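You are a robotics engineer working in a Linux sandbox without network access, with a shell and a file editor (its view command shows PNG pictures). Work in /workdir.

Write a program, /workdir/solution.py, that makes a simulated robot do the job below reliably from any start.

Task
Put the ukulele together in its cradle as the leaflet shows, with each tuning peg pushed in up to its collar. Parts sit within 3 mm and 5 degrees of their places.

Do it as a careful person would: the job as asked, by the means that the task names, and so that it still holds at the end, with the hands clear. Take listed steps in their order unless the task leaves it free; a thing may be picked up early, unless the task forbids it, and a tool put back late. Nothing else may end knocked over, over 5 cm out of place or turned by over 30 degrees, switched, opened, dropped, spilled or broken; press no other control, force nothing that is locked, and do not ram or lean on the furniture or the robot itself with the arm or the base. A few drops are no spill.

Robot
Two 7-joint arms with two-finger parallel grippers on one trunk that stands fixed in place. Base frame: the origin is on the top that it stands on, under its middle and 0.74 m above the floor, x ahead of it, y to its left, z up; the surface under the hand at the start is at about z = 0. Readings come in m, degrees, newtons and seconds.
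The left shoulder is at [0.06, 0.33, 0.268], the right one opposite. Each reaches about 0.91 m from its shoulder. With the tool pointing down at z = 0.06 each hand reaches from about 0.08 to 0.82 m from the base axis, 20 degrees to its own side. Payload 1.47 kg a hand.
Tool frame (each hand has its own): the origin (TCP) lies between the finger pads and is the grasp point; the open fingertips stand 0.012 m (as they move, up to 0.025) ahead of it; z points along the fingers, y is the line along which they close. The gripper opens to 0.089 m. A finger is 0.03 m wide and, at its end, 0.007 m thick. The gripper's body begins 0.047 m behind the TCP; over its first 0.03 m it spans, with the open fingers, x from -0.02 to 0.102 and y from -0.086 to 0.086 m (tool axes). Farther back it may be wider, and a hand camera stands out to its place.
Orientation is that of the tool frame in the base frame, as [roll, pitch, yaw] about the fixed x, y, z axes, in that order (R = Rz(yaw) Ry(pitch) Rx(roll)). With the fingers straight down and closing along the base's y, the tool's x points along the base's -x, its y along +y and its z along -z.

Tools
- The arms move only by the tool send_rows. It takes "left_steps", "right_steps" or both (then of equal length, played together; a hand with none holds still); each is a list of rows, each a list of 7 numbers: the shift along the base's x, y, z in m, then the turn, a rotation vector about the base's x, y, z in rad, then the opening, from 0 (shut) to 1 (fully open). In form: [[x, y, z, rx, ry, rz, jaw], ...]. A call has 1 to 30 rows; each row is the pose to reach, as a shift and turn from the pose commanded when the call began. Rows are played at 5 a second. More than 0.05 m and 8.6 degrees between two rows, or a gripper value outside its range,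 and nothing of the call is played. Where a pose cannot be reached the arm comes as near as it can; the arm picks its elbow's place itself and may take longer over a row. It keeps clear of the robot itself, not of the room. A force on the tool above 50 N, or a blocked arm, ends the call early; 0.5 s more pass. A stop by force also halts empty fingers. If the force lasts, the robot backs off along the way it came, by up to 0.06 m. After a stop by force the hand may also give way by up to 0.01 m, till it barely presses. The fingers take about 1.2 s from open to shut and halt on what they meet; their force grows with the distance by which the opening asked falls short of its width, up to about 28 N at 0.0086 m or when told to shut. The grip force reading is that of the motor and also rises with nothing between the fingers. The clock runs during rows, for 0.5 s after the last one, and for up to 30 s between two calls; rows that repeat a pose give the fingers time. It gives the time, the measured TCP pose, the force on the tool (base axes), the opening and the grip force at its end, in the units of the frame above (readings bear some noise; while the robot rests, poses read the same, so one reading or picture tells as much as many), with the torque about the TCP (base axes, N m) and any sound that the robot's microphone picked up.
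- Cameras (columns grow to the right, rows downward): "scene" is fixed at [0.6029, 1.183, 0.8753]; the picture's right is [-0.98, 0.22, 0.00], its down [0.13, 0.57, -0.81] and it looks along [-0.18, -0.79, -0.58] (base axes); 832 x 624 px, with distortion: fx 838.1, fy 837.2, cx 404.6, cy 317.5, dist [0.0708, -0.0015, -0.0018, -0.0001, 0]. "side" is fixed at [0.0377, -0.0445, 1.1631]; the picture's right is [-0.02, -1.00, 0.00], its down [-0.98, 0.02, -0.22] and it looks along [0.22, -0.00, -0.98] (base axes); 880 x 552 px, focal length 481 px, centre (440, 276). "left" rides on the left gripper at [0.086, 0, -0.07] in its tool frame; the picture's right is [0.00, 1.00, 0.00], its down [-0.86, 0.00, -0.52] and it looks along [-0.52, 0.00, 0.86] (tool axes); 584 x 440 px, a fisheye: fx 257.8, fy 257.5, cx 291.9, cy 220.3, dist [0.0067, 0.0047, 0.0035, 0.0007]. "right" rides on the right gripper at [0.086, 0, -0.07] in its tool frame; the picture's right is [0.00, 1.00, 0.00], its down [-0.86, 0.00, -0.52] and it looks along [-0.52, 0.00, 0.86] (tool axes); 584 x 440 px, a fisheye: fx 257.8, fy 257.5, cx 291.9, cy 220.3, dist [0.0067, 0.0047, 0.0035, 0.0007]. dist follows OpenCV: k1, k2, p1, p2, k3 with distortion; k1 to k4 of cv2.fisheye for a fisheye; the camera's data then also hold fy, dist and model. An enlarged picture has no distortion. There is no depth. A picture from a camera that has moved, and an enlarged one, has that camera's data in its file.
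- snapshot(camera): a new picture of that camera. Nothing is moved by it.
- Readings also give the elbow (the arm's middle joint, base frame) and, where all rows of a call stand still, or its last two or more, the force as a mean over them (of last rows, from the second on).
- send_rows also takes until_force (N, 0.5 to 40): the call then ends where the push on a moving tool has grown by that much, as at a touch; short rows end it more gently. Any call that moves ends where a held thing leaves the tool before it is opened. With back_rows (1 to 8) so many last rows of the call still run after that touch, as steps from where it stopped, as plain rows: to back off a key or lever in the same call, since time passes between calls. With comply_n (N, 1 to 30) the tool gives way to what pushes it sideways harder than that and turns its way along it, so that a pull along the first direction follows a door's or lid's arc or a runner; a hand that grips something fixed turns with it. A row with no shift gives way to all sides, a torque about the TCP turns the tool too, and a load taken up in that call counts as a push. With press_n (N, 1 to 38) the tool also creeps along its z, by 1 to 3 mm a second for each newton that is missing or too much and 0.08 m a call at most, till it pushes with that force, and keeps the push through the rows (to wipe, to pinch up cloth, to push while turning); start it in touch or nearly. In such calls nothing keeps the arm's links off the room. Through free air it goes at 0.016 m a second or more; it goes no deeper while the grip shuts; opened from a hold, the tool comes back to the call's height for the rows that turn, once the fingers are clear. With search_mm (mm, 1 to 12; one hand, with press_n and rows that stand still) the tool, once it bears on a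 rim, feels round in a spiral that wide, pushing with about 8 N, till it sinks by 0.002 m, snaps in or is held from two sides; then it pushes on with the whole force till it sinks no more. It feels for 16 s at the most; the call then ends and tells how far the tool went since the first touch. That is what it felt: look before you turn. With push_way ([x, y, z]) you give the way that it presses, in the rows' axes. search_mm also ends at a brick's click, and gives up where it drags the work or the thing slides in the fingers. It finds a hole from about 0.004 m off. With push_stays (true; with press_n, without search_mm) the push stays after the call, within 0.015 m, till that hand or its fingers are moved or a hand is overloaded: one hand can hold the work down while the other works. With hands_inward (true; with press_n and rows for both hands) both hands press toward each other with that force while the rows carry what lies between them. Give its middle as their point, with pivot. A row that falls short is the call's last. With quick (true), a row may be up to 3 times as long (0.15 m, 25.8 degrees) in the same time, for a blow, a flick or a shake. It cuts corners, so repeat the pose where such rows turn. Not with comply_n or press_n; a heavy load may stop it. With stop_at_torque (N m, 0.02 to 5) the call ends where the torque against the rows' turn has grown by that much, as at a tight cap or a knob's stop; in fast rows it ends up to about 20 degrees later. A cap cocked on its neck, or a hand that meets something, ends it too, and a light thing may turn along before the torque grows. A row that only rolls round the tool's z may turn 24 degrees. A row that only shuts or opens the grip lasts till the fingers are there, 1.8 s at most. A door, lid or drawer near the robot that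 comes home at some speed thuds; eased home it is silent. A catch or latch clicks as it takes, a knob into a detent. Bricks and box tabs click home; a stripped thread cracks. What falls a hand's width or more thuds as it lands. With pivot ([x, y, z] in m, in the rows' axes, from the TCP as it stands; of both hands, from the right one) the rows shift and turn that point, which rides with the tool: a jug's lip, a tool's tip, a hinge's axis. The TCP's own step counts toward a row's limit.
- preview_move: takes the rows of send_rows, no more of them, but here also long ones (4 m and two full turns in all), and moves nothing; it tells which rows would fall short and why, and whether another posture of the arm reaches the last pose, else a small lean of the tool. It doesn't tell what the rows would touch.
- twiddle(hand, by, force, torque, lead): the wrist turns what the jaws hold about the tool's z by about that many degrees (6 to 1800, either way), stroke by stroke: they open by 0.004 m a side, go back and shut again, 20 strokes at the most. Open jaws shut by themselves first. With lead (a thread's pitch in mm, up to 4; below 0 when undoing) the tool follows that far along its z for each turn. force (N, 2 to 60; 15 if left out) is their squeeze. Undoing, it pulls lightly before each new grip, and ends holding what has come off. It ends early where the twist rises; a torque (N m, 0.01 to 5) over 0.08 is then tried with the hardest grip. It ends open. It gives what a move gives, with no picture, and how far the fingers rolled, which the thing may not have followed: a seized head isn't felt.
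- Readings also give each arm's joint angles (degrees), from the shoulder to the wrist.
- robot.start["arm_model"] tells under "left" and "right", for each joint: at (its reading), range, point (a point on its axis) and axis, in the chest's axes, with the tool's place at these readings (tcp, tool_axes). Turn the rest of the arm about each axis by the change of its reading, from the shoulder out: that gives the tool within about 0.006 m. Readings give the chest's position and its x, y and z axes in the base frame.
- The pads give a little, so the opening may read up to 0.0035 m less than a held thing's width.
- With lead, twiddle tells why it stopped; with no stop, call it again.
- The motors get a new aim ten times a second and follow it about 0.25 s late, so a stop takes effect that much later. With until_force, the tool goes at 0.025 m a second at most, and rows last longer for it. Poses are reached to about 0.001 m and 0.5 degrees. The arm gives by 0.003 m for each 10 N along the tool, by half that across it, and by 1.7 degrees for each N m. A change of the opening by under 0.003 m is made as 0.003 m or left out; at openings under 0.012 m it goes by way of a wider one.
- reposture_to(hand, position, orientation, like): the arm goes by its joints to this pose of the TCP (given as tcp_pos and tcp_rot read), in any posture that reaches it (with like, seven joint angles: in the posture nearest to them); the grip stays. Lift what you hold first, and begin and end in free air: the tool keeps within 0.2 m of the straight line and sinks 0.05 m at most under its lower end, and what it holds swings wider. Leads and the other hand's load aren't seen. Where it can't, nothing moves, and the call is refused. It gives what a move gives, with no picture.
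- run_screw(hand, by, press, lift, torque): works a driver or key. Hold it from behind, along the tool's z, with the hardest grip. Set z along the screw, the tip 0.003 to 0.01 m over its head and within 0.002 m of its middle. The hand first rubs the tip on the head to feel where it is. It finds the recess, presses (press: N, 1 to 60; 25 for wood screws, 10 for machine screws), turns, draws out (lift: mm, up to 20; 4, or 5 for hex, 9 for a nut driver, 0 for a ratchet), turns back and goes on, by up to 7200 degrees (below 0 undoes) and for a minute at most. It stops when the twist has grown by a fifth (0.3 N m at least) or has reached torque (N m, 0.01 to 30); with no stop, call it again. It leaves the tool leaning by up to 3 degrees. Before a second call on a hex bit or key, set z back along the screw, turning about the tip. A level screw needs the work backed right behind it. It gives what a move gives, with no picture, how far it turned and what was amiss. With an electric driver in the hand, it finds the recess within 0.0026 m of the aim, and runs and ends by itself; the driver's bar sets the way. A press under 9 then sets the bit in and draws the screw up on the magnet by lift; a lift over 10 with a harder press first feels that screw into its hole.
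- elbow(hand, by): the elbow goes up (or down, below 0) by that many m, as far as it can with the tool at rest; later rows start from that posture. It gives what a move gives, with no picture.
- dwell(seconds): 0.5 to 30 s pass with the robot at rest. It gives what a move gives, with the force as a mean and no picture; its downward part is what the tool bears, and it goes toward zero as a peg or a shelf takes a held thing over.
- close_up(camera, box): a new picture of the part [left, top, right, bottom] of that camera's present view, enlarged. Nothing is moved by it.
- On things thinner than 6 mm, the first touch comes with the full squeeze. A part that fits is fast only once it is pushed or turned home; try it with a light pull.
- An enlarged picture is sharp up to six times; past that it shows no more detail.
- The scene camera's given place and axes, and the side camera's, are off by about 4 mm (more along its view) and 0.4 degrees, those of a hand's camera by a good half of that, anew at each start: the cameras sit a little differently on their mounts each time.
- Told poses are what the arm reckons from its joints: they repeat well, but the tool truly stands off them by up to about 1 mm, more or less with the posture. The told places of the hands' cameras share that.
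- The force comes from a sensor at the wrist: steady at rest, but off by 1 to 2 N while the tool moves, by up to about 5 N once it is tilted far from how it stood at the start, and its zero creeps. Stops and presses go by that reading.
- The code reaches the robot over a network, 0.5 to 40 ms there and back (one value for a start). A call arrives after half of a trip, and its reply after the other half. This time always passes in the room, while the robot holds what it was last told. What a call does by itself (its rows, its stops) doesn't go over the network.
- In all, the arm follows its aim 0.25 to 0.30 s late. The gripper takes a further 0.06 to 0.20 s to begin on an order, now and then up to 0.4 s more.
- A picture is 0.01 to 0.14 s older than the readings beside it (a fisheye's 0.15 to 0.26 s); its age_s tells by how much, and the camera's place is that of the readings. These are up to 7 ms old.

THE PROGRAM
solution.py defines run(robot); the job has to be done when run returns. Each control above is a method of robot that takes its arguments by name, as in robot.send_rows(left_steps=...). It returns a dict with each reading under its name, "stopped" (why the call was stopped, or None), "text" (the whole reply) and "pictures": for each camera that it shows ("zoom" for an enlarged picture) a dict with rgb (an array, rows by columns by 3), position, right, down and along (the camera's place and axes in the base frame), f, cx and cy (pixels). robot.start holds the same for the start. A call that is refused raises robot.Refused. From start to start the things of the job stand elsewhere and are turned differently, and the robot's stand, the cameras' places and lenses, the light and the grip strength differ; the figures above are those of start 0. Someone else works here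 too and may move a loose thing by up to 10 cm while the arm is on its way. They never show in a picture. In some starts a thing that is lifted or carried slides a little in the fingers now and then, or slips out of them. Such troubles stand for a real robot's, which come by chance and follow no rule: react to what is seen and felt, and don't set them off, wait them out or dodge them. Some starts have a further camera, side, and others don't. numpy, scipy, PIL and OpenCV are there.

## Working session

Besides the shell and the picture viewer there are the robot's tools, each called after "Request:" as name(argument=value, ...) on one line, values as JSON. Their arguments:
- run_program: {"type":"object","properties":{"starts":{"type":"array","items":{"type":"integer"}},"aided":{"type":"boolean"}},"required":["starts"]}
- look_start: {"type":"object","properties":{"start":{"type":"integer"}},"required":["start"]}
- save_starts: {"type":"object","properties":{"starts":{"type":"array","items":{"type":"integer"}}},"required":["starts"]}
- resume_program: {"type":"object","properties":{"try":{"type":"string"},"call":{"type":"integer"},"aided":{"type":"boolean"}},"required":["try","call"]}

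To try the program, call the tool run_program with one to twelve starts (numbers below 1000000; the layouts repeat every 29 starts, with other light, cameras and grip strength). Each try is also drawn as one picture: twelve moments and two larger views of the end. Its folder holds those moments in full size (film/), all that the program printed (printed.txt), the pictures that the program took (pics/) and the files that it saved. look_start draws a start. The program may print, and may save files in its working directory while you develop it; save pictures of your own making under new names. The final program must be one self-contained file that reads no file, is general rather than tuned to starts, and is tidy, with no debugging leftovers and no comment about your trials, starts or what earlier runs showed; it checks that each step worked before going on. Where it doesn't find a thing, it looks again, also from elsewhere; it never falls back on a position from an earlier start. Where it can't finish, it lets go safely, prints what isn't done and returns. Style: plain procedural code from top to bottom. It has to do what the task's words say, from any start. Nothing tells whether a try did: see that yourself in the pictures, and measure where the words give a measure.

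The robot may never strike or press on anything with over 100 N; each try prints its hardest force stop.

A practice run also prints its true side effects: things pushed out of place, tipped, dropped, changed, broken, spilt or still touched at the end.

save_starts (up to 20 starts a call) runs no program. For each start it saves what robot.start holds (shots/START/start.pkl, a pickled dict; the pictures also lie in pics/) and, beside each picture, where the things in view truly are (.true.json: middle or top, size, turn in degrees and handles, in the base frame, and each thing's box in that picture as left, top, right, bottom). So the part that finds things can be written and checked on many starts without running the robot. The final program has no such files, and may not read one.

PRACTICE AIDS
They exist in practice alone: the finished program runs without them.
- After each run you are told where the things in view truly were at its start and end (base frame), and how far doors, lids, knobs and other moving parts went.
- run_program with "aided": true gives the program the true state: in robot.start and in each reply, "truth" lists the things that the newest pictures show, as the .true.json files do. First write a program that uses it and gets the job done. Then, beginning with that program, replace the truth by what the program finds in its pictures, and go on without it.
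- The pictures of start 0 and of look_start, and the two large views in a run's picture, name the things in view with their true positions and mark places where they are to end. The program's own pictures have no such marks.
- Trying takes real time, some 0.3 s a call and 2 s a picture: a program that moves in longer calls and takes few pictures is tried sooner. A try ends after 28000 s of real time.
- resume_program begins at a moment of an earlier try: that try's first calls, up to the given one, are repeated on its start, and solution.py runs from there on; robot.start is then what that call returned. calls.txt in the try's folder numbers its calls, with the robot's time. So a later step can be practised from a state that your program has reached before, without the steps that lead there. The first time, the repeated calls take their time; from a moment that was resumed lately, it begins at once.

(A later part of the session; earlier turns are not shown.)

```bash
cd /workdir; cat src/m_run.py; cat src/g_move.py
```

```text
# ---------------------------------------------------------------- the job

# The steps of the leaflet: the part, what it goes into, its pose there, how deep it goes in,
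# how far above its seat it is let go, and the points of it that are joined (mm).
STEPS = [
    ("brace", "body", shift_mm(-19.7, 0, 0) @ turn("z", 90), 13, 0, corners(both(60), [0], [-8])),
    ("neck", "body", shift_mm(120.15, 0, 3.35), 36, 0, [(-8, 0, -39)]),
    ("soundboard", "body", shift_mm(0, 0, 3.3), 6.7, 0, corners((-80, 80), both(55), [0])),
    ("rosette", "soundboard", shift_mm(45.16, 0, 4) @ turn("z", 7.5), 8, 6, corners(both(16), both(16), [-8])),
    ("bridge", "soundboard", shift_mm(-51.65, 0, 9) @ turn("z", 90), 8.4, 0, corners(both(28), [0], [-9])),
    ("saddle", "bridge", shift_mm(0, 0, 10), 6, 0, corners(both(18), [0], [-8])),
    ("string guide", "neck", shift_mm(175.7, 0, 10) @ turn("z", 90), 6, 0, corners(both(16), [0], [-8])),
    ("fretboard", "neck", shift_mm(71, 0, 5.4), 5.8, 0, corners((-50.7, 57.6), [0], [-5.4])),
] + [("peg", "neck", shift_mm(x, 28.05 * side, -14.5) @ turn("z", -90 * side), 26.5, 0, [(24, 0, 0)])
     for side in both(1) for x in (216.4, 261.2)]


def new_cell(robot):
    """Everything that the program knows about the robot and the table."""
    arms = []
    for name in HANDS:
        model = robot.start["arm_model"][name]
        sign = np.sign(model["axis"][0][2])
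        resting = np.array([-35 if name == "left" else 0, -22, 0, 90, 0, 112, 0.0])
        arms.append(Record(name=name, signs=np.array([sign, 1] * 3 + [sign]), limits=model["range"] + JOINT_MARGINS,
                           shoulder=np.add(model["point"][0], robot.start["chest position"]), resting=resting,
                           parked=resting, aim=np.eye(4), mount=np.eye(4), jaw=FULL_OPENING, load=None, table=None,
                           way_back=np.zeros(3)))
    things = [Record(name=name, kind=KINDS[name], pose=None, strayed=True, host=None, home=None, fitted=True)
              for name in ("leaflet", "body", "rack", "holder")]
    for name, host, seat, depth, drop, joints in STEPS:
        host = next(thing for thing in things if thing.name == host)
        things.append(Record(name=name, kind=KINDS[name], pose=None, strayed=True, host=host, seat=seat, depth=depth,
                             drop=drop, joints=np.array(joints) * MM, fitted=False, workers=arms, hardest_push=0,
                             taken_from=[]))
    cell = Record(robot=robot, arms=arms, things=things, parts=[thing for thing in things if thing.host],
                  stand=stand_model(arms), views=[], balked=[], misses=[], chance=np.random.default_rng(0),
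                  first_out=None, near=np.array([-0.1, -0.55]), far=np.array([0.7, 0.7]))
    take_readings(cell, robot.start)
    return cell


def stand_clear(cell):
    """Put back what is held (but leave a peg that sticks in its hole), and raise both arms."""
    stand_back(cell, cell.arms)
    for arm in sorted(cell.arms, key=lambda arm: (bool(arm.load), arm is not cell.first_out)):
        if arm.load and at_hole(arm.load):
            if started(arm.load) or glide(cell, arm, shift(*-way_in(arm.load) * 0.02) @ arm.aim, 1, until_force=4):
                release(cell, arm)
        if arm.load:
            set_down(cell, arm, arm.put_back)
        park(cell, arm)


def in_the_way(cell, part, neck):
    """Whether the neck, once fitted, would make a loose part hard to get at."""
    seated = apply(final_pose(neck), thinned(neck.kind.model.skin, 0.01))
    if cdist(seated[:, :2], apply(part.pose, part.kind.patch)[:, :2]).min() > 0.08:
        return False
    if way_out(final_pose(neck), part).any():
        return True
    lying, neck.pose = neck.pose, final_pose(neck)
    plan = plan_grip(cell, part)
    neck.pose = lying
    sooner = plan_grip(cell, part)
    dbg("in the way?", part.name, plan and plan.cost, sooner and sooner.cost)
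    return bool(sooner) and (not plan or plan.cost > sooner.cost + 2.5)


def put_aside(cell, part, neck):
    if part.strayed:
        find_again(cell, part)
    if in_the_way(cell, part, neck):
        plan = pick_up(cell, part, seating_of(cell, part), aside=True)
        set_down(cell, plan.arm, plan.goal)


def take_handiest(cell, part):
    """Of several like parts that lie loose, let this one be that which is easiest to get at."""
    like, options = [other for other in named(cell, part.name) if not (other.fitted or at_hole(other))], []
    if len(like) > 1:
        for other in like:
            make_way_for(cell, other)
            plan = plan_grip(cell, other)
            options.append(((plan.cost if plan else 20) + 5 * misses_at(cell, other.name, centre_of(other)), other))
        _, handiest = cheapest(options)
        part.pose, handiest.pose = handiest.pose, part.pose


def fetch(cell, part):
    """Pick a part up in a grip that seats it, if need be by way of a free place on the table."""
    take_handiest(cell, part)
    seating = seating_of(cell, part)
    for _ in range(4):
        plan = pick_up(cell, part, seating)
        if plan.goal.seated:
            return plan
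        set_down(cell, plan.arm, plan.goal)
    raise RuntimeError(f"no grip brings the {part.name} to its seat")


def install(cell, part):
    """Do one step of the leaflet, or what is left of it, and see that it worked."""
    if part.strayed:
        find_again(cell, part)
    if started(part) or at_hole(part):
        examine(cell, [part])
        stand_clear(cell)
    if not (part.fitted or part.strayed or at_hole(part) or in_slot(part)):
        plan = fetch(cell, part)
        part.workers, part.host_known = [plan.arm, other_arm(cell, plan.arm)], False
        bring_to_seat(cell, plan.arm)
        if part.name == "peg":
            start_peg(cell, part.workers, part)
        else:
            part.workers = with_watcher(cell, plan.arm, part, plan.goal.joints)
            (centre_over if part.drop else lower_in)(cell, part.workers, part)
        release(cell, plan.arm)
        part.pose = shift_mm(z=-part.drop) @ part.pose
        sight_seat(cell, part.workers, part)
        part.fitted = is_home(part) and part.name != "peg"
    if at_hole(part) and not (part.fitted or part.strayed):
        press_home(cell, part.workers, part)
        stand_clear(cell)
        examine(cell, [part])
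    if in_slot(part) and not (part.fitted or part.strayed):
        square_up(cell, part, nearest_seat(part))
        examine(cell, [part])
    dbg("RESULT", part.name, still_out(part), step_between(np.eye(4), inv(nearest_seat(part)) @ part.pose) / spread(1, 1))
    if not part.fitted:
        raise RuntimeError(f"the {part.name} is not home")


def persevere(cell, action, *arguments):
    """Do something; after a trouble, put things in order and try again, unless the same trouble keeps coming."""
    cell.balked.clear()
    troubles = []
    while len(troubles) < 24 and max(map(troubles.count, troubles), default=0) < 10:
        try:
            if troubles or any(arm.load for arm in cell.arms):
                stand_clear(cell)
            return action(cell, *arguments)
        except (RuntimeError, ValueError, IndexError, cell.robot.Refused) as trouble:
            dbg("TROUBLE", trouble, "@", "/".join(frame.name for frame in __import__("traceback").extract_tb(trouble.__traceback__)[1:]))
            troubles.append(str(trouble))
    raise RuntimeError(troubles[-1])


def install_missing(cell, parts):
    for part in [part for part in parts if not part.fitted]:
        for later in cell.parts[2:] if part.name == "neck" else ():
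            with contextlib.suppress(RuntimeError):
                persevere(cell, put_aside, later, part)
        persevere(cell, install, part)


def complete(cell, parts, groups):
    """Fit the parts, and look over some groups of them that sit loosely, till all are home."""
    for _ in range(5):
        install_missing(cell, parts)
        for group in groups:
            persevere(cell, examine, group)
        if all(part.fitted for part in parts):
            return
    raise RuntimeError("not all parts stay in place")


def assemble(cell):
    on_body, (guide, fretboard), pegs = cell.parts[3:6], cell.parts[6:8], cell.parts[8:]
    persevere(cell, survey)
    complete(cell, cell.parts[:6], [on_body])
    install_missing(cell, cell.parts)
    persevere(cell, straighten, guide)
    complete(cell, cell.parts, [pegs, [guide], [fretboard], on_body])


def run(robot):
    cell = new_cell(robot)
    try:
        assemble(cell)
        print("The ukulele is assembled.")
    except RuntimeError as trouble:
        missing = ", ".join(part.name for part in cell.parts if not part.fitted)
        print(f"Stopped, because {trouble}. Not fitted: {missing or 'none, but the last check is not done'}.")
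    try:
        stand_clear(cell)
    except (RuntimeError, robot.Refused) as trouble:
        print(f"The arms could not be parked, because {trouble}.")
        for arm in cell.arms:
            with contextlib.suppress(RuntimeError, robot.Refused):
                if arm.load:
                    glide(cell, arm, shift(z=-arm.tool[2, 3]) @ arm.tool, until_force=3)
                    release(cell, arm)
                move(cell, arm, raised(arm, arm.tool))
# ---------------------------------------------------------------- moving and looking

CAMERA_AXES = np.array([[0, 1, 0], [-0.856, 0, -0.517], [-0.517, 0, 0.856]])
CAMERA_PLACE = np.array([0.086, 0.0, -0.07])
WIDE_BOX = [157, 0, 427, 270]
TUCKED = np.array([110, -9, -90, 55, 0, 90, 0.0])
# How far off and how high above the work a watching hand may stand, and how far it then leans.
WATCH_POSTS = [(0.1, 0.08, 25), (0.14, 0.08, 35), (0.12, 0.13, 20), (0.18, 0.12, 35), (0.12, 0.22, 5), (0.2, 0.22, 20)]


def take_readings(cell, reply):
    for arm in cell.arms:
        arm.tool = shift(*reply[arm.name + "_tcp_pos"])
        arm.tool[:3, :3] = Rotation.from_euler("xyz", reply[arm.name + "_tcp_rot"], degrees=True).as_matrix()
        arm.joints = np.array(reply[arm.name + "_joint angles"], float)
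        arm.force = np.array(reply[arm.name + "_wrist_force"], float)
        arm.opening = reply[arm.name + "_opening"] / MM
        # The joints move in small steps, so the readings scatter about the pose that was commanded.
        scatter = np.clip(0.75 * step_between(arm.tool, arm.aim), *both(spread(0.5, 0.15)))
        arm.aim = nudged(arm.tool, scatter)
    for arm in cell.arms:
        if arm.load:
            arm.load.pose = arm.tool @ arm.hold
            if arm.opening < arm.least_opening:
                lost, arm.load = arm.load, None
                lost.strayed = True
                raise RuntimeError(f"the {lost.name} slipped out of the fingers")
    return reply.get("stopped")


def send(cell, arm, steps, other_steps=None, **options):
    """Play steps, each a shift and turn from the commanded pose; tells why they were stopped, if they were."""
    for each, its_steps in (arm, steps), (other_arm(cell, arm), other_steps):
        if its_steps is not None:
            options[each.name + "_steps"] = [[*map(float, step), float(each.jaw / FULL_OPENING)] for step in its_steps]
            each.aim = nudged(each.aim, its_steps[-1])
    return take_readings(cell, cell.robot.send_rows(**options))


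def glide(cell, arm, pose, pace=25.0, **options):
    """Move straight to a pose, by pace mm a row."""
    distance, angle = gap(arm.aim, pose)
    count = int(np.clip(np.ceil(max(distance / pace, angle / 6)), 1, 28))
    shares = np.minimum(np.arange(1, count + 3) / count, 1)
    return send(cell, arm, np.outer(shares, step_between(arm.aim, pose)), **options)


def balk(cell, arm, pose, message):
    """Give up the present attempt; later plans keep away from this pose, and from that of a waiting loaded hand."""
    waiting = [(each, each.tool) for each in cell.arms if each.load and each is not arm]
    cell.balked += [(each, shift(z=-0.04) @ tool, (100, 35)) for each, tool in [(arm, pose), *waiting]]
    raise RuntimeError(f"the {arm.name} arm {message}")


def balks_at(cell, arm, tool):
    return sum(hand is arm and np.all(np.less(gap(tool, pose), extent)) for hand, pose, extent in cell.balked)


def move(cell, arm, pose, pace=25.0):
    stopped = glide(cell, arm, pose, pace)
    if stopped or max(gap(arm.tool, pose)) > 4:
        balk(cell, arm, pose, f"did not arrive: {stopped}")


def falls_short(cell, arm, poses):
    """Whether the robot foresees that the tool would not get to these poses, one after the other."""
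    rows = [[*map(float, step_between(arm.aim, pose)), float(arm.jaw / FULL_OPENING)] for pose in poses]
    return "would fall short" in cell.robot.preview_move(**{arm.name + "_steps": rows})["text"]


def set_jaw(cell, arm, opening):
    arm.jaw = min(opening, FULL_OPENING)
    send(cell, arm, np.zeros((3, 6)))


def raised(arm, pose):
    """The pose lifted until hand and load pass over all that lies on the table."""
    balls = hand_balls(arm)
    return shift(z=max(0, SAFE_HEIGHT - np.min(apply(pose, balls[:, :3])[:, 2] - balls[:, 3]))) @ pose


def looking(x, y, z, heading, lean=0):
    """The tool pointing down at a place, with its camera looking toward the heading."""
    return shift(x, y, z) @ turn("z", heading) @ turn("y", -lean) @ POINTING_DOWN


def route(cell, arm, goal):
    """The sets of joint angles by way of which the arm reaches the goal in the clear."""
    if way_cost(cell, arm, arm.joints, goal) < 3:
        return [goal]
    for count in 2, 6, 12, 24:
        stops, size = [arm.joints, goal, arm.resting], (30 * count, 7)
        for end in arm.joints, goal:
            around = np.clip(cell.chance.normal(end, 8 + count, size), *arm.limits.T)
            stops += list(around[np.argsort(-room_aloft(cell, arm, around))[:count]])
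        ends = np.where(cell.chance.random(size) < cell.chance.random((size[0], 1)), arm.joints, goal)
        between = ends + (arm.resting - ends) * np.clip(cell.chance.uniform(-0.5, 1.3, size), 0, 1)
        stops += list(between[room_aloft(cell, arm, between) > 0.03][:5 * count])
        costs = np.zeros((len(stops), len(stops)))
        for i, j in itertools.combinations(range(len(stops)), 2):
            costs[i, j] = way_cost(cell, arm, stops[i], stops[j])
        following = shortest_path(costs, directed=False, indices=1, return_predecessors=True)[1]
        way = [following[0]]
        while way[-1] > 1:
            way.append(following[way[-1]])
        if way[-1] == 1:
            return [stops[i] for i in way]
    cell.first_out = other_arm(cell, arm)
    balk(cell, arm, tool_for(arm, goal), "has no clear way")


def swing(cell, arm, goal, halvings=3):
    """Go straight to a set of joint angles, in legs that are short enough for reposture_to."""
    pose, places = tool_for(arm, goal), link_frames(arm, np.linspace(arm.joints, goal, 20))[1][-1]
    strays = norm(places - np.linspace(places[0], places[-1], 20)).max()
    if strays < 0.15 and places[[0, -1], 2].min() - places[:, 2].min() < 0.035:
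        angles = Rotation.from_matrix(pose[:3, :3]).as_euler("xyz", degrees=True)
        with contextlib.suppress(cell.robot.Refused):
            reply = cell.robot.reposture_to(hand=arm.name, position=places[-1].tolist(),
                                            orientation=angles.tolist(), like=goal.tolist())
            arm.aim = pose
            if take_readings(cell, reply) or bend_between(arm.joints, goal) > 40:
                raise RuntimeError(f"the {arm.name} arm did not keep to its way")
            return
    if not halvings:
        return move(cell, arm, pose)
    swing(cell, arm, (arm.joints + goal) / 2, halvings - 1)
    swing(cell, arm, goal, halvings - 1)


def rise(cell, arm):
    """Lift the hand over everything on the table; close to a pedestal it may have to draw away from that first."""
    def lacking():
        return gap(arm.tool, raised(arm, arm.tool))[0]

    if lacking() > 3:
        glide(cell, arm, raised(arm, arm.tool))
    for _ in range(3):
        outward = min(((arm.tool[:3, 3] - each.shoulder) * [1, 1, 0] for each in cell.arms), key=norm)
        if lacking() > 10 and norm(outward) < 0.25:
            glide(cell, arm, shift(*0.015 * unit(outward)) @ arm.tool @ shift(z=-0.02), 3, until_force=5)
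            glide(cell, arm, raised(arm, arm.tool))
    if lacking() > 50:
        balk(cell, arm, arm.tool, "cannot rise")


def fly(cell, arm, goal):
    """Go to a set of joint angles, over the top of everything on the table."""
    rise(cell, arm)
    for stop in route(cell, arm, goal):
        cell.first_out = arm
        swing(cell, arm, stop)
    take_readings(cell, cell.robot.dwell(seconds=0.5))


def travel(cell, arm, pose, like=None):
    """Take the tool to a pose, coming from above."""
    comfort, joints = best_posture(cell, arm, raised(arm, pose), like, other_arm(cell, arm).joints, 0.5)
    if comfort == np.inf:
        balk(cell, arm, pose, "cannot reach")
    if np.abs(joints - arm.joints).max() > 35 or norm((pose - arm.tool)[:2, 3]) > 0.04:
        fly(cell, arm, joints)
    move(cell, arm, pose)


def make_way_for(cell, thing):
    """Choose how the arms are parked: an arm turns its shoulder away from a thing that is close to its pedestal."""
    for arm in cell.arms:
        arm.parked = TUCKED if norm((centre_of(thing) - arm.shoulder)[:2]) < 0.19 else arm.resting


def park(cell, arm):
    """Raise an arm out of the other's way."""
    if np.abs(arm.joints - arm.parked).max() > 5:
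        fly(cell, arm, arm.parked)
    if arm.jaw < FULL_OPENING and not arm.load:
        set_jaw(cell, arm, FULL_OPENING)


def watch(cell, arm, points, working):
    """Put a free hand where its camera sees the points across the other hand's line of sight; tells if it could.

    working is the posture toward which the other arm is going to move meanwhile.
    """
    worker, middle, options = other_arm(cell, arm), points.mean(axis=0), []
    screens = [(gripper_model(round(worker.opening), 0, 2), worker.tool), *screens_for(cell, worker.load)]
    for heading, (distance, height, lean) in itertools.product(range(0, 360, 20), WATCH_POSTS):
        pose = shift(*middle) @ turn("z", heading) @ looking(-distance, 0, height, 0, lean)
        cost, joints = best_posture(cell, arm, pose, beside=[worker.joints, working])
        if cost < 4 and room(cell, arm, joints, [worker.joints, working], True).min() > 0.02:
            hidden = hidden_by(screens, apply(pose, CAMERA_PLACE), points).mean()
            aslant = abs(unit(pose[:2, 0]) @ worker.tool[:2, 0] + 0.3)
            options.append((cost / 3 + 5 * (hidden + distance + height) + aslant, joints))
    for _, joints in by_cost(options):
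        if way_cost(cell, arm, arm.joints, joints) < 3:
            fly(cell, arm, joints)
            return True
    return False


def picture(cell, arm, points=None):
    """An undistorted view from a hand's camera: a wide one, or one enlarged to hold the points."""
    box = WIDE_BOX
    if points is not None:
        rays = unit((apply(inv(arm.tool), points) - CAMERA_PLACE) @ CAMERA_AXES.T)
        spots = [292, 220] + 258 * np.arccos(rays[:, 2:]) * unit(rays[:, :2])
        low, high = np.clip([spots.min(axis=0), spots.max(axis=0)], [110, 0], [474, 370])
        half = np.clip(np.max(high - low) / 2 + 14, 45, 165)
        middle = np.clip((low + high) / 2, half, np.subtract([584, 440], half + 0.01))
        box = [*map(float, middle - half), *map(float, middle + half)]
    shot = cell.robot.close_up(camera=arm.name, box=box)["pictures"]["zoom"]
    told = shift(*shot["position"])
    told[:3, :3] = Rotation.from_matrix(np.c_[shot["right"], shot["down"], shot["along"]]).as_matrix()
    image = cv2.GaussianBlur(np.asarray(shot["rgb"], np.float32), (0, 0), 0.7)
    if points is None:
        arm.table = table_tint(image)
    return Record(arm=arm, told=told, pose=told @ arm.mount, f=shot["f"],
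                  centre=np.array([shot["cx"], shot["cy"]]) - 0.5, image=image, table=arm.table,
                  open=np.ones(image.shape[:2], np.float32), fields={},
                  screens=[(gripper_model(round(each.opening), 0, 2), each.tool) for each in cell.arms])
```

```bash
cd /workdir; cat src/i_plan.py
```

```text
# ---------------------------------------------------------------- choosing a grip

FIRM_BITE, FINGER_LENGTH = 3.5, 38
MEETING_PLACE = 0.38, 0.0, 0.2
ALOFT = 0.15


def pinch(x, z, width, face, cover, handicap=0.0, ends=False, roll=0, lean=45, aside=15):
    """A place to pinch a part (mm, degrees) across its sides or its ends, from above once it has toppled by roll.

    Given are the half length and half height of the faces there, the least share of them
    that the fingers must cover, and how far the fingers may lean and stand aside.
    """
    return Record(pose=shift_mm(x, 0, z) @ turn("x", roll) @ turn("z", 90 * ends), width=width, face=face, cover=cover,
                  handicap=handicap, makeshift=ends or handicap > 3.5, toppled=bool(roll),
                  lean=min(lean, 15) if roll else lean, aside=0 if roll else aside)


def bar_pinches(length, width):
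    """A bar is best held by its sides; a pinch at one end leaves room for the other hand."""
    pinches = [pinch(0, -8, width, (18, 8), 0.2)]
    for x in both(19 if length < 60 else 30):
        pinches += [pinch(x, -8, width, (9, 8), 0.3, 1.2, aside=5), pinch(x, -8, width, (9, 8), 0.5, roll=180),
                    pinch(x, -8, 16, (9, width / 2), 0.7, roll=90)]
    return pinches + [pinch(0, -8, length, (width / 2, 8), 0.25, 1.5, ends=True, lean=90)] * (length < 60)


PINCHES = {
    "brace": bar_pinches(128, 10),
    "neck": [*(pinch(x, -5, 44.3 - 0.046 * x, (16, 5), 0.4, abs(x - 130) / 8) for x in (130, 105, 155)),
             pinch(208, -15.4, 56.1, (16, 9), 0.6, 4, lean=15, aside=0),
             pinch(208, -15.4, 56.1, (16, 9), 0.6, roll=180),
             *(pinch(208, -15.4, 18.2, (16, 28), 0.2, roll=roll) for roll in (90, 270))],
    "soundboard": [pinch(-51.65, 3.2, 62.2, (2, 3.2), 0.8, lean=0, aside=5),
                   pinch(91.5, -3, 56.5, (12, 3), 0.8, 2, ends=True, lean=0, aside=0),
                   pinch(91.5, -1.3, 56.5, (12, 2), 0.6, ends=True, roll=180, lean=0)],
    "rosette": [pinch(0, -3, 57.8, (3, 3), 0.8, aside=10), pinch(0, -1.5, 57.8, (3, 1.5), 0.7, 3, lean=0, aside=0),
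                pinch(0, -7.8, 44.5, (3, 2.2), 0.8, roll=180, lean=0)],
    "bridge": [*(pinch(x, -4.5, 24, (16, 4.5), 0.3, abs(x) / 14) for x in (0, 20, -20)),
               *(pinch(0, -4.5, 72, (12, 4.5), 0.4, 1.5, ends=True, roll=roll) for roll in (0, 180)),
               *(pinch(x, -4.5, 24, (12, 4.5), 0.4, roll=180) for x in both(24)),
               *(pinch(x, -4.5, 9, (12, 12), 0.3, roll=90) for x in both(24))],
    "saddle": bar_pinches(39, 4),
    "string guide": bar_pinches(36, 6),
    "fretboard": [*(pinch(x, -2.7, 40.7 - 0.048 * x, (16, 2.7), 0.5, abs(x) / 25) for x in (0, 30, -30, 60, -60)),
                  *(pinch(x, -2.7, 40.7 - 0.048 * x, (16, 2.7), 0.5, abs(x) / 20 - 2, roll=180)
                    for x in (40, -40, 75, -75))],
    "peg": [pinch(-19.5, 0, 21, (6, 4), 0.6, aside=10),
            pinch(-0.8, 0, 54.5, (3, 3), 0.6, 2, ends=True, lean=90, aside=12),
            pinch(-18.5, 0, 9.1, (6, 6.5), 0.4, roll=90)],
}


@functools.lru_cache(maxsize=None)
def grips_for(name):
    """All ways to hold a part: the pose of the tool in the part's frame, the width, and how poor the hold is."""
    grips = []
    for each in PINCHES[name]:
        face = np.array(corners(np.linspace(*both(each.face[0]), 13), [0], np.linspace(*both(each.face[1]), 17)))
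        leans, asides = range(-each.lean, each.lean + 1, 15), range(-each.aside, each.aside + 1, 5)
        for side, lean, aside in itertools.product((0, 180), leans, asides):
            axes = turn("z", side) @ turn("y", lean) @ POINTING_DOWN
            across, _, along = apply(inv(axes), face).T
            there = distance_to(KINDS[name].model, apply(each.pose, face * MM)) < each.width / 2 * MM
            for depth in np.linspace(along.min(), along.max(), 9)[2:] + 0.01:
                cover = np.mean(there & (np.abs(across - aside) < 15) & (along < depth))
                if cover > each.cover * there.mean() and depth - along.min() < FINGER_LENGTH:
                    tool = each.pose @ axes @ shift_mm(aside, 0, depth - fingertip(each.width))
                    cost = each.handicap + 3 * (1 - cover) + 0.006 * aside ** 2 + 0.02 * abs(aside)
                    cost += 3 * max(0, FIRM_BITE - depth + along.min()) ** 3
                    grips.append(altered(each, tool=tool, cost=cost))
    return sorted(grips, key=lambda grip: grip.cost)


def obstacles_near(cell, thing, pose):
    """Points on everything that the gripper could meet as it comes down to the thing at the pose."""
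    points = [apply(place, model.skin) for model, place in screens_for(cell, thing)]
    points += [apply(arm.tool, gripper_model(round(arm.opening)).skin) for arm in cell.arms if arm.load]
    points, top = np.vstack([cell.stand.skin, *points]), apply(pose, thing.kind.hull)[:, 2].max()
    away = outside_box(thing.kind, pose, points)
    roof = points[(away < 0.05) & (points[:, 2] > top + 0.01) & (points[:, 2] < SAFE_HEIGHT)]
    under = [roof - np.outer(share * (roof[:, 2] - top), UP) for share in (0.5, 1)]
    return np.vstack([points[away < 0.03], thinned(np.vstack([points[away < 0.2], *under]), 9 * MM)])


def crowding(cell, obstacles, tool, width, spare):
    """What it costs that things are near the gripper at this pose; infinite if it would touch one.

    The robot may refuse a pose in which the gripper, were it wide open, would come close to a pedestal.
    """
    gripper = gripper_model(width, spare)
    hull = apply(tool, gripper.hull)
    floor = hull[:, 2].min() / MM
    if floor < 0.3 or hull[:, 0].max() > cell.far[0] - 0.01 or hull[:, 1].min() < cell.near[1] + 0.01:
        return np.inf
    near = obstacles[np.all((obstacles > hull.min(axis=0) - 0.01) & (obstacles < hull.max(axis=0) + 0.01), axis=1)]
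    clear = distance_to(gripper, apply(inv(tool), near)).min(initial=1) / MM
    wide = cdist(apply(tool, gripper_model(FULL_OPENING).hull)[:, :2], [arm.shoulder[:2] for arm in cell.arms]).min()
    cost = 0.25 * max(0, 3 - clear) ** 2 + 0.03 * max(0, 10 - clear) + 0.15 * max(0, 3 - floor) + 7 * (wide < 0.064)
    return cost if clear > 0.6 else np.inf


def clutter(cell, tool, width, spare):
    """The share of the fingers' room that no picture shows to be empty."""
    spots = corners(np.linspace(-16, 16, 7), [side * (width / 2 + spare + out) for side in both(1) for out in (2, 8)],
                    [fingertip(width) - 2])
    return np.mean(~shown_bare(cell.views, apply(tool, np.array(spots) * MM)))


def tilt_of(tool):
    """How far the tool leans from pointing down; high above the table, it may lie level at no cost."""
    return max(0, np.arccos(np.clip(-tool[2, 2], -1, 1)) / DEG - 90 * (tool[2, 3] > ALOFT))


def comfort(cell, arm, tool, lead_in=np.zeros(3)):
    """The best posture, as (cost, joints), for a tool pose that is reached from above and then along the lead-in.

    High above the table, it is reached along the fingers.
    """
    cost, joints = best_posture(cell, arm, tool)
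    before, lead_in = joints, 0.09 * tool[:3, 2] if tool[2, 3] > ALOFT else lead_in
    for height in np.linspace(0, max(0.08, 0.145 - tool[2, 3]), 3)[0 if lead_in.any() else 1:]:
        if cost < np.inf:
            after, (strain, before) = before, best_posture(cell, arm, shift(*height * UP - lead_in) @ tool, before)
            cost = max(cost, strain) if strain < np.inf and bend_between(before, after) < 45 else np.inf
    return cost + 4 * balks_at(cell, arm, tool) + 0.4 * np.any(np.greater(gap(arm.tool, tool), (120, 20))), joints


def rough_comfort(cell, arm, tool, known):
    """The cost of a tool pose's best posture, remembered in known for all poses that are much the same."""
    key = arm.name, *np.round(tool[:3] * [8, 8, 8, 60]).ravel()
    if key not in known:
        known[key] = best_posture(cell, arm, tool)[0]
    return known[key]


def plan_grip(cell, thing, onward=lambda arm, grip, limit: (0, True), rocks=(0,)):
    """The cheapest way to pick the thing up, or None; if it is narrow, the fingers may rock it by one of some angles.

    onward(arm, grip, limit) gives the cost and the particulars of what follows, if that costs less than limit.
    """
    obstacles, known, options = obstacles_near(cell, thing, thing.pose), {}, []
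    twins = [rolled(thing.kind, np.eye(4), rock) @ twin for rock in rocks for twin in thing.kind.twins]
    grips = [grip for grip in grips_for(thing.name) if grip.width <= 16 or 0 in rocks]
    for twin, grip in itertools.product(twins, grips):
        tool = thing.pose @ twin @ grip.tool
        for arm in [arm for arm in cell.arms if not arm.load and tilt_of(tool) < 50]:
            cost = grip.cost + (tilt_of(tool) / 25) ** 2
            options.append((cost + rough_comfort(cell, arm, tool, known), cost, arm, grip, twin, tool))
    best = Record(cost=18, arm=None)
    for rough, cost, arm, grip, twin, tool in by_cost(options):
        if rough >= best.cost:
            break
        near, spare = min((crowding(cell, obstacles, tool, grip.width + 4, spare - 2) + handicap, spare)
                          for spare, handicap in ((4.5, 0), (2, 1)))
        rest, goal = onward(arm, grip, best.cost - rough - near) if rough + near < best.cost else (0, None)
        if goal:
            strain, joints = comfort(cell, arm, tool)
            unseen = clutter(cell, tool, grip.width, spare) * (tool[2, 3] < SAFE_HEIGHT)
            cost += strain + near + rest + 2 * unseen ** 0.5
            if cost < best.cost:
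                best = Record(cost=cost, arm=arm, grip=grip, twin=twin, tool=tool, joints=joints,
                              jaw=grip.width + 2 * spare, goal=goal)
    return best if best.arm else None


def to_places(cell, thing, places, seated=False):
    """An onward step for plan_grip: to bring the thing to one of the places, each (handicap, pose).

    To be seated it should not be hidden by the fingers, and a peg needs room for the other hand to back it.
    """
    known, goals, nearby, backings, backed = {}, {}, {}, {}, seated and thing.name == "peg"

    def goal_at(arm, grip, pose):
        spot, tool = tuple(np.round(apply(pose, thing.kind.middle), 2)), pose @ grip.tool
        if spot not in nearby:
            nearby[spot] = obstacles_near(cell, thing, pose)
        goal = Record(cost=crowding(cell, nearby[spot], tool, grip.width, 3), pose=pose, tool=tool, seated=seated)
        if goal.cost < np.inf:
            strain, goal.joints = comfort(cell, arm, tool, backed * 0.04 * way_in(thing))
            goal.cost += strain
        if goal.cost < np.inf and backed:
            key = arm.name, *np.round(goal.joints / 5)
            if key not in backings:
                backings[key] = stance(cell, other_arm(cell, arm), far_faces(cell, thing), goal.joints, nearby[spot])[0]
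            goal.cost += 0.55 * backings[key] - 0.8
        return goal

    def onward(arm, grip, limit):
        best = None
        for number, (handicap, pose) in enumerate(places):
            tilt, key = tilt_of(pose @ grip.tool), (arm.name, id(grip), number)
            cost = handicap + min((tilt / 15) ** 2, 3 + tilt / 45) + 5 * (seated and grip.makeshift)
            if tilt < 50 and cost < limit and cost + rough_comfort(cell, arm, pose @ grip.tool, known) < limit:
                if key not in goals:
                    goals[key] = goal_at(arm, grip, pose)
                if cost + goals[key].cost < limit:
                    limit, best = cost + goals[key].cost, goals[key]
        return limit, best

    return onward


def to_other_hand(cell, thing):
    """An onward step for plan_grip: to hold out a toppled thing, so that the other hand can take it from its top."""
    offers = {}
    for arm in cell.arms:
        places = []
        for roll, heading in itertools.product((45, 90), np.arange(0, 360, 360 / max(2, len(thing.kind.twins)))):
            pose = shift(*MEETING_PLACE) @ turn("x", roll * np.sign(arm.shoulder[1])) @ turn("z", heading)
            taking = min(best_posture(cell, other_arm(cell, arm), pose @ side @ POINTING_DOWN)[0] for side in TWO_WAYS)
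            places.append((taking / 3, pose @ shift(*-thing.kind.middle)))
        offers[arm.name] = to_places(cell, thing, places)
    return lambda arm, grip, limit: offers[arm.name](arm, grip, limit) if grip.toppled else (limit, None)


def seats_of(thing, above=0):
    host = thing.host.pose if thing.host.fitted else final_pose(thing.host)
    return [(0, shift_mm(z=above) @ host @ thing.seat @ twin) for twin in thing.kind.twins]


def way_in(thing):
    return (thing.host.pose @ thing.seat)[:3, 0] if thing.name == "peg" else -UP


def seating_of(cell, thing):
    """The onward step that seats a thing, and for each arm the grip that does it best, as (cost, arm, grip)."""
    seating = Record(onward=to_places(cell, thing, seats_of(thing, thing.drop), seated=True), best=[])
    for arm in cell.arms:
        best = 14, arm, None
        for grip in grips_for(thing.name):
            rest, goal = seating.onward(arm, grip, best[0] - grip.cost - 0.3)
            best = (grip.cost + rest, arm, grip) if goal else best
        seating.best += [best] if best[2] else []
    if not seating.best:
        raise RuntimeError(f"no arm can get at the seat of the {thing.name}")
    return seating


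def free_places(cell, thing, grips):
    """Poses in which the thing would stand upright on bare table, away from all else, ready for one of the grips.

    A pose in which it has lain before is less likely to help.
    """
    taken = [apply(pose, thinned(model.skin, 0.01)) for model, pose in screens_for(cell, thing)]
    taken += [apply(final_pose(part), thinned(part.kind.model.skin, 0.01)) for part in cell.parts]
    spots = cell.bare[np.all(np.round(cell.bare[:, :2] * 100) % 2 == 0, axis=1)]
    radius = thing.kind.size / 2 + 0.02
    bareness = KDTree(cell.bare).query_ball_point(spots, radius, return_length=True) / (np.pi * (radius * 100) ** 2)
    clear = KDTree(np.vstack(taken)[:, :2]).query(spots[:, :2])[0] - thing.kind.size / 2
    cost = np.maximum(0, np.c_[0.95 - bareness, 0.04 - clear, 0.16 - spots[:, 0]]) @ [30, 100, 30]
    places = []
    for _, arm, _ in 2 * grips:
        reach = norm(spots - arm.shoulder * [1, 1, 0])
        best = np.argmin(cost + ((reach - 0.38) / 0.2) ** 2 + norm(spots - centre_of(thing)))
        for heading in range(0, 360, 30):
            pose = lying_flat(thing.kind, shift(*spots[best]) @ turn("z", heading) @ shift(*-thing.kind.middle))
            poses = [pose @ twin for twin in thing.kind.twins[:4]]
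            onward = min(rest + comfort(cell, each, pose @ grip.tool)[0] if tilt_of(pose @ grip.tool) < 50 else np.inf
                         for pose in poses for rest, each, grip in grips)
            onward += 3 * sum(max(gap(pose, past)) < 14 for pose in poses for past in (thing.pose, *thing.taken_from))
            places += [(cost[best] + onward - cheapest(grips)[0], pose) for pose in poses]
        cost[norm(spots - spots[best]) < 0.08] = np.inf
    return places


def final_pose(thing):
    return final_pose(thing.host) @ thing.seat if thing.host else thing.home
```

```bash
cd /workdir; cat src/j_pick.py
```

```text
# ---------------------------------------------------------------- picking up

# Edge scores: above the one a fit is trusted at once, below the other it is worthless.
SURE, FAINT = 0.55, 0.32


def refit(guesses, views, screens):
    """The guesses as the views show them; the search is widened if the last of them fits poorly."""
    fits = [fit(guesses, views, screens, 2.5)]
    for width in 1, 3:
        rough = [rough_fit(each, views, screens, 20) for each in guesses[:-1]]
        rough.append(rough_fit(altered(guesses[-1], doubt=width * guesses[-1].doubt), views, screens, 20))
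        fits.append(fit(rough, views, screens, 2.5))
        best = max(fits, key=lambda fitted: sum(each.score for each in fitted))
        if best[-1].score > SURE:
            break
    return best


def best_fit(guesses, views, screens):
    return max((fit([guess], views, screens, 2.5)[0] for guess in guesses), key=lambda each: each.score)


def guess_in_hand(arm):
    """The load may have slid between the fingers, or turned about the line of their pinch."""
    pinch = arm.tool @ shift_mm(z=fingertip(arm.opening) - 4)
    return guess_of(arm.load.kind.model, arm.load.pose, spread((3, 0.7, 2), (1.5, 6, 1)), pinch)


def lying_flat(kind, pose):
    """The nearest pose in which a thing lies flat on the table."""
    upmost = pose[:3, np.argmax(np.abs(pose[2, :3]))]
    spin = unit(np.cross(upmost * np.sign(upmost[2]), UP)) * np.arccos(min(1, abs(upmost[2])))
    level = nudged(pose @ shift(*kind.middle), np.r_[0, 0, 0, spin]) @ shift(*-kind.middle)
    return shift(z=-lowest(kind, level)) @ level


def lowest(kind, pose):
    return apply(pose, kind.hull)[:, 2].min()


def rolled(kind, pose, angle):
    return pose @ shift(*kind.middle) @ turn("x", angle) @ shift(*-kind.middle)


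def resting_pose(kind, pose, views, screens):
    """A loose thing's pose as a scored guess; unless the pictures speak against it, it stands upright on the table."""
    levers = np.array([np.delete(np.ptp(kind.hull, axis=0), axis).max() / 2 for axis in range(3)])
    doubt, options = spread(3, np.maximum(2.5, 3 * MM / levers / DEG)), []
    starts = [rolled(kind, pose, roll) for roll in range(0, 360, kind.topple or 360)]

    def misgiving(seen):
        marked = edge_score(kind.markings, seen.pose, views, screens) or FAINT
        return np.clip(FAINT - marked, *both(0.15)) - seen.score - 0.05 * seen.pose[2, 2]

    for start in sorted(starts, key=lambda start: -start[2, 2]):
        seen, = refit([guess_of(kind.model, start, doubt, start @ shift(*kind.middle))], views, screens)
        sunk = max(0, -lowest(kind, seen.pose))
        options.append((misgiving(seen) + 50 * sunk, altered(seen, pose=shift(z=sunk) @ seen.pose)))
        if min(lowest(kind, pose), lowest(kind, seen.pose)) < 0.005 and kind is not KINDS["peg"]:
            flat = guess_of(kind.model, lying_flat(kind, start), spread((3, 3, 0.3), (0.05, 0.05, 4)))
            seen, = refit([flat], views, screens)
            options.append((misgiving(seen) - 0.08, seen))
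        cost, best = cheapest(options)
        if cost < -0.8 and best.pose[2, 2] > 0.9:
            break
    dbg("resting", np.array([each.score for _, each in options]))
    return best


def locate(cell, thing, views):
    """Measure a loose thing, which has to be about where it was seen."""
    seen = resting_pose(thing.kind, thing.pose, views, screens_for(cell, thing))
    dbg("locate", thing.name, seen.score, pstr(seen.pose), "moved", gap(thing.pose, seen.pose))
    dbg_show("locate", views, thing.kind.model, seen.pose, screens_for(cell, thing))
    if seen.score < max(FAINT, SURE - 0.12 * misses_at(cell, thing.name, centre_of(thing))):
        miss(cell, thing, f"the {thing.name} is not where it was seen")
    thing.pose = seen.pose


def hover_over(tool):
    return shift(z=0.025) @ tool @ shift(z=-0.03)


def step_aside(cell, arm, pose, posture):
    """Take the tool to where it looks down on a pose from the side that has more room."""
    options = [(1, raised(arm, pose))]
    for x, y in (0, 0.07), (0, -0.07), (-0.07, 0), (0.05, 0), (0, 0):
        aside = raised(arm, pose @ shift(x, y, -0.03))
        cost, joints = best_posture(cell, arm, aside, posture)
        if cost < np.inf and bend_between(posture, joints) < 70:
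            options.append((-min(room_aloft(cell, arm, joints)[0], 0.02), aside))
    travel(cell, arm, cheapest(options)[1], posture)


def inspect(cell, thing, plan):
    """Measure a lying thing from two places on the way to its grip."""
    arm, near = plan.arm, hover_over(plan.tool)
    park(cell, other_arm(cell, arm))
    set_jaw(cell, arm, plan.jaw)
    step_aside(cell, arm, near, plan.joints)
    views = [picture(cell, arm, apply(thing.pose, thing.kind.hull))]
    move(cell, arm, raised(arm, near))
    move(cell, arm, near)
    locate(cell, thing, views + [picture(cell, arm, apply(thing.pose, thing.kind.hull))])


def backed_off(tool, distance):
    """The tool drawn back; unless it lies level, as nearly upward as its fingers can pass what is between them."""
    way = unit(UP - tool[:3, 1] * tool[2, 1]) if tool[2, 2] < -0.4 else -tool[:3, 2]
    return shift(*distance * way) @ tool


def way_out(neck_pose, thing):
    """The shortest level shift that brings a thing out from under the neck."""
    skin, roof = apply(thing.pose, thinned(thing.kind.model.skin, 5 * MM)), apply(neck_pose, KINDS["neck"].model.skin)
    roof = thinned(roof[roof[:, 2] > skin[:, 2].max() + 0.01, :2], 4 * MM)
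    shifts = [distance * MM * turn("z", heading)[:3, 0]
              for distance in range(0, 90, 10) for heading in range(0, 360, 45)]
    return next((each for each in shifts if cdist((skin + each)[:, :2], roof).min(initial=1) > 6 * MM), shifts[0])


def shut_on(cell, thing, plan):
    """Bring the open fingers round the thing and shut them; the opening has to show that they hold it."""
    arm, width, above = plan.arm, plan.grip.width, backed_off(plan.tool, 0.022)
    set_jaw(cell, arm, plan.jaw)
    if falls_short(cell, arm, [above, plan.tool, above]):
        cell.balked.append((arm, plan.tool, (12, 10)))
        raise RuntimeError(f"the {arm.name} arm would not get to the {thing.name}")
    move(cell, arm, above)
    glide(cell, arm, plan.tool, 2.5, until_force=6)
    if gap(arm.tool, plan.tool)[0] > 2:
        cell.balked.append((arm, plan.tool, (12, 10)))
        glide(cell, arm, above)
        raise RuntimeError(f"the fingers met something beside the {thing.name}")
    set_jaw(cell, arm, 0)
    send(cell, arm, np.zeros((3, 6)))
    dbg("grasped", arm.opening, width, arm.force)
    if not max(1, width - 4.5) < arm.opening < width + 2:
        set_jaw(cell, arm, plan.jaw)
        move(cell, arm, above)
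        raise RuntimeError(f"the fingers missed the {thing.name}")


def shut_on_facets(cell, ring, plan):
    """Try the grip at several turns about the rosette, till the opening shows that the fingers lie flat on facets."""
    obstacles, first = obstacles_near(cell, ring, ring.pose), plan.twin
    for share in np.array([0, 4, -4, 2, -2, 6, 1, -1, 3, -3, 5, -5]) / 12:
        twin = turn("z", share * FACET) @ first
        if not share or crowding(cell, obstacles, ring.pose @ twin @ plan.grip.tool, plan.jaw, 0) < np.inf:
            plan.twin, plan.tool = twin, ring.pose @ twin @ plan.grip.tool
            shut_on(cell, ring, plan)
            if plan.arm.opening < ACROSS_FACETS:
                return


def close_on(cell, thing, plan):
    """Grip the thing, and note how it is held."""
    arm = plan.arm
    (shut_on_facets if thing.name == "rosette" and plan.goal.seated else shut_on)(cell, thing, plan)
    slide = step_between(inv(plan.grip.tool), inv(arm.tool) @ thing.pose @ plan.twin)
    arm.load, arm.hold = thing, shift(slide[0], 0, slide[2]) @ inv(plan.grip.tool)
    arm.least_opening = max(arm.opening - 6, arm.opening / 2)
    thing.taken_from.append(thing.pose)
    arm.goal, arm.put_back = plan.goal, Record(pose=thing.pose @ plan.twin, tool=plan.tool, joints=plan.joints)


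def sight_load(cell, arm, lookers):
    """Measure how the arm's load sits in its fingers; gives its edge score."""
    views = [picture(cell, each, apply(arm.load.pose, arm.load.kind.hull)) for each in lookers]
    held, = refit([guess_in_hand(arm)], views, ())
    dbg("held", held.score, step_between(arm.hold, inv(arm.tool) @ held.pose) / spread(1, 1))
    dbg_show("held", views, held.model, held.pose, [])
    if held.score > FAINT:
        arm.load.pose, arm.hold = held.pose, inv(arm.tool) @ held.pose
    return held.score


def grasp(cell, thing, plan):
    """Take the thing from the table or the other hand and lift it a little; a picture has to show it well held."""
    arm, giver, neck = plan.arm, other_arm(cell, plan.arm), cell.parts[-1].host
    close_on(cell, thing, plan)
    if giver.load:
        arm.put_back = plan.goal
        release(cell, giver)
        move(cell, giver, giver.tool @ shift(z=-0.08))
        park(cell, giver)
    if neck.fitted and way_out(neck.pose, thing).any():
        move(cell, arm, shift(*way_out(neck.pose, thing) + 0.003 * UP) @ arm.tool, 3)
    move(cell, arm, shift(z=0.03) @ arm.tool, 6)
    planned, score = arm.hold, sight_load(cell, arm, [arm])
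    if plan.goal.seated and (score < FAINT or gap(planned, arm.hold)[1] > 10):
        cell.balked.append((arm, plan.tool, (12, 10)))
        raise RuntimeError(f"the {thing.name} does not sit in the fingers as it should")


def release(cell, arm):
    """Open the fingers a little and draw them up."""
    arm.load = None
    set_jaw(cell, arm, max(arm.opening + 7, 13))
    move(cell, arm, backed_off(arm.tool, 0.02) @ shift(z=-0.02), 8)


def set_down(cell, arm, place):
    """Stand the load at a place on the table, and let go; if it has tipped in the fingers, the table rights it."""
    tool = place.pose @ inv(arm.hold)
    tool = tool if max(gap(tool, place.tool)) < 6 else place.tool
    hanging = max(0, lowest(arm.load.kind, place.pose) - lowest(arm.load.kind, tool @ arm.hold))
    travel(cell, arm, shift(z=0.02 + hanging) @ tool, place.joints)
    glide(cell, arm, shift(z=-0.003) @ tool, 1, until_force=3 + 3 * (hanging > 0.002))
    release(cell, arm)


def choose_grip(cell, thing, seating, aside):
    """A grip that takes the thing to its seat, or to a free place if it is to go aside or is far better gripped there.

    A large thing may go back to where it lay first. A toppled one goes to the other hand, if need be by way of
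    a free place. A peg that stands on the edge of its button is set down aslant, so that it falls flat.
    """
    make_way_for(cell, thing)
    plan, best, kind = None if aside else plan_grip(cell, thing, seating.onward), cheapest(seating.best)[0], thing.kind
    cost = plan.cost if plan else np.inf
    if cost > best + 4:
        places = free_places(cell, thing, seating.best)
        back = [(0, pose) for pose in thing.taken_from[:1] if kind.size > SMALL and max(gap(pose, thing.pose)) > 20]
        detours = [] if aside else [(4, seating.onward, both(12))]
        detours += [(max(3.5, best - 1), to_places(cell, thing, back + places))]
        if kind is KINDS["peg"] and abs(thing.pose[2, 2]) < 0.7:
            aslant = [(rest, shift_mm(z=4) @ pose @ turn("x", roll)) for rest, pose in places for roll in both(48)]
            detours += [(1, to_places(cell, thing, aslant))]
        if kind.topple and thing.pose[2, 2] < 0.5:
            flat = [(0, lying_flat(kind, pose @ turn("x", roll)))
                    for roll in range(kind.topple, 360, kind.topple) for _, pose in places]
            detours += [(6, to_other_hand(cell, thing)), (16, to_places(cell, thing, flat))]
        for handicap, *particulars in detours:
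            detour = plan_grip(cell, thing, *particulars) if handicap < cost else None
            if detour and detour.cost + handicap < cost:
                plan, cost = detour, detour.cost + handicap
        plan = plan or plan_grip(cell, thing, detours[-1][1], (-24, -12, 12, 24))
    dbg("plan", thing.name, *([plan.arm.name, plan.goal.seated or ("toppled" if plan.grip.toppled else "detour"), plan.cost, plan.grip.cost, plan.grip.width, plan.jaw, pstr(plan.grip.tool), plan.joints.round()] if plan else []))
    return plan


def hand_over(cell, giver, seating):
    """Pass a toppled thing to the other hand, in a grip that can stand it upright."""
    thing = giver.load
    travel(cell, giver, giver.goal.pose @ inv(giver.hold), giver.goal.joints)
    plan = choose_grip(cell, thing, seating, aside=True)
    if not plan:
        balk(cell, giver, giver.tool, f"cannot pass the {thing.name} on")
    travel(cell, plan.arm, plan.tool @ shift(z=-0.09), plan.joints)
    if sight_load(cell, giver, [plan.arm, giver]) < FAINT:
        raise RuntimeError(f"the {thing.name} cannot be made out in the fingers")
    plan.tool = thing.pose @ plan.twin @ plan.grip.tool
    grasp(cell, thing, plan)
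    return plan


def open_way(cell, thing, obstacles):
    """The level shift that takes a thing over free ground to where it has most room."""
    skin, ways = apply(thing.pose, thing.kind.model.skin), []
    away, rise = KDTree(skin * [1, 1, 0]), obstacles[:, 2] - skin[:, 2].min()
    ground = centre_of(thing) * [1, 1, 0] + corners(*[np.arange(-0.24, 0.24, 0.004)] * 2, [0])
    ground = ground[np.abs(away.query(ground)[0] - 0.033) < 0.03]
    level, walled = (KDTree(obstacles[among] * [1, 1, 0]).query(ground)[0] < within
                     for among, within in ((np.abs(rise) < 0.003, 0.008), (np.abs(rise - 0.04) < 0.037, 0.004)))
    taken = walled + 0.5 * ~(level | shown_bare(cell.views[-3:], ground))
    for way in [0.04 * (levelled(thing.pose, 0) @ turn("z", heading))[:3, 0] for heading in range(0, 360, 15)]:
        gaps = np.array([away.query(ground - share * way)[0] for share in np.linspace(0.2, 1, 5)])
        cost = taken[gaps.min(axis=0) < 0.002].sum() / 25 + 2 * taken[gaps[-1] < 0.018].mean()
        cost += 20 * max(0, 0.1 - centre_of(thing)[0] - way[0])
        ways.append((cost + 2 * misses_at(cell, thing.name, centre_of(thing) + way), way))
    dbg("ways", np.array([cost for cost, _ in ways]))
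    return cheapest(ways)[1]


def drag_clear(cell, thing):
    """Slide a thing that is hemmed in toward more room, under the shut fingertips."""
    skin, obstacles = apply(thing.pose, thing.kind.model.skin), obstacles_near(cell, thing, thing.pose)
    way, presses = open_way(cell, thing, obstacles), []
    for arm, spot, heading, lean in itertools.product(cell.arms, thing.kind.patch[1::3], range(0, 360, 45), (0, -1, 1)):
        top = skin[norm((skin - apply(thing.pose, spot))[:, :2]) < 0.02, 2].max()
        tips = levelled(thing.pose @ shift(*spot), top) @ looking(0, 0, 0, heading, 25 * lean)
        tool = tips @ shift_mm(-15 * lean, 0, -fingertip(0))
        cost, joints = comfort(cell, arm, tool)
        cost += max(crowding(cell, obstacles, shift(*share * way) @ tool, 0, 0) for share in (0, 0.5, 1))
        cost += 50 * norm(spot - thing.kind.middle) + 0.5 * (heading % 180 > 0) + 3 * abs(lean)
        presses.append((cost, arm, tool, joints))
    cost, arm, tool, joints = cheapest(presses)
    dbg("drag", thing.name, arm.name, cost, way / MM, pstr(tool))
    if cost == np.inf or skin[:, 2].min() > 0.02:
        miss(cell, thing, f"there is no grip on the {thing.name}")
    park(cell, other_arm(cell, arm))
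    set_jaw(cell, arm, 0)
    travel(cell, arm, shift(z=0.015) @ tool, joints)
    glide(cell, arm, shift(z=-0.01) @ tool, 1, until_force=3)
    glide(cell, arm, shift_mm(z=-1) @ arm.aim)
    if glide(cell, arm, shift(*way) @ arm.aim, 1.5, until_force=10):
        cell.misses.append((thing.name, centre_of(thing) + way))
    dbg("dragged", arm.force, pstr(arm.tool))
    thing.pose, thing.strayed = shift(*(arm.tool - tool)[:2, 3]) @ thing.pose, True
    glide(cell, arm, shift(z=0.03) @ arm.tool, 5)
    find_again(cell, thing)


def pick_up(cell, thing, seating, aside=False):
    """Look closely at the thing, and take it as soon as the best grip is the one that the hand hovers over.

    If there is no grip on it where it lies, or several have failed there, it is slid elsewhere first.
    """
    looked, failures = None, sum(norm((pose[:3, 3] - centre_of(thing))[:2]) < 0.06 for _, pose, _ in cell.balked)
    if failures > (4 if thing.kind.size > SMALL else 2):
        cell.balked.clear()
        drag_clear(cell, thing)
    for look in range(8):
        plan = choose_grip(cell, thing, seating, aside)
        if not plan and look:
            drag_clear(cell, thing)
        elif not plan:
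            locate(cell, thing, circle_over(cell, cell.arms, apply(thing.pose, thing.kind.hull)))
        elif looked and plan.arm is looked.arm and max(np.divide(gap(plan.tool, looked.tool), (40, 20))) < 1:
            grasp(cell, thing, plan)
            return hand_over(cell, plan.arm, seating) if plan.goal.pose[2, 3] > ALOFT else plan
        else:
            inspect(cell, thing, plan)
        looked = plan
    miss(cell, thing, f"there is no grip on the {thing.name}")
```

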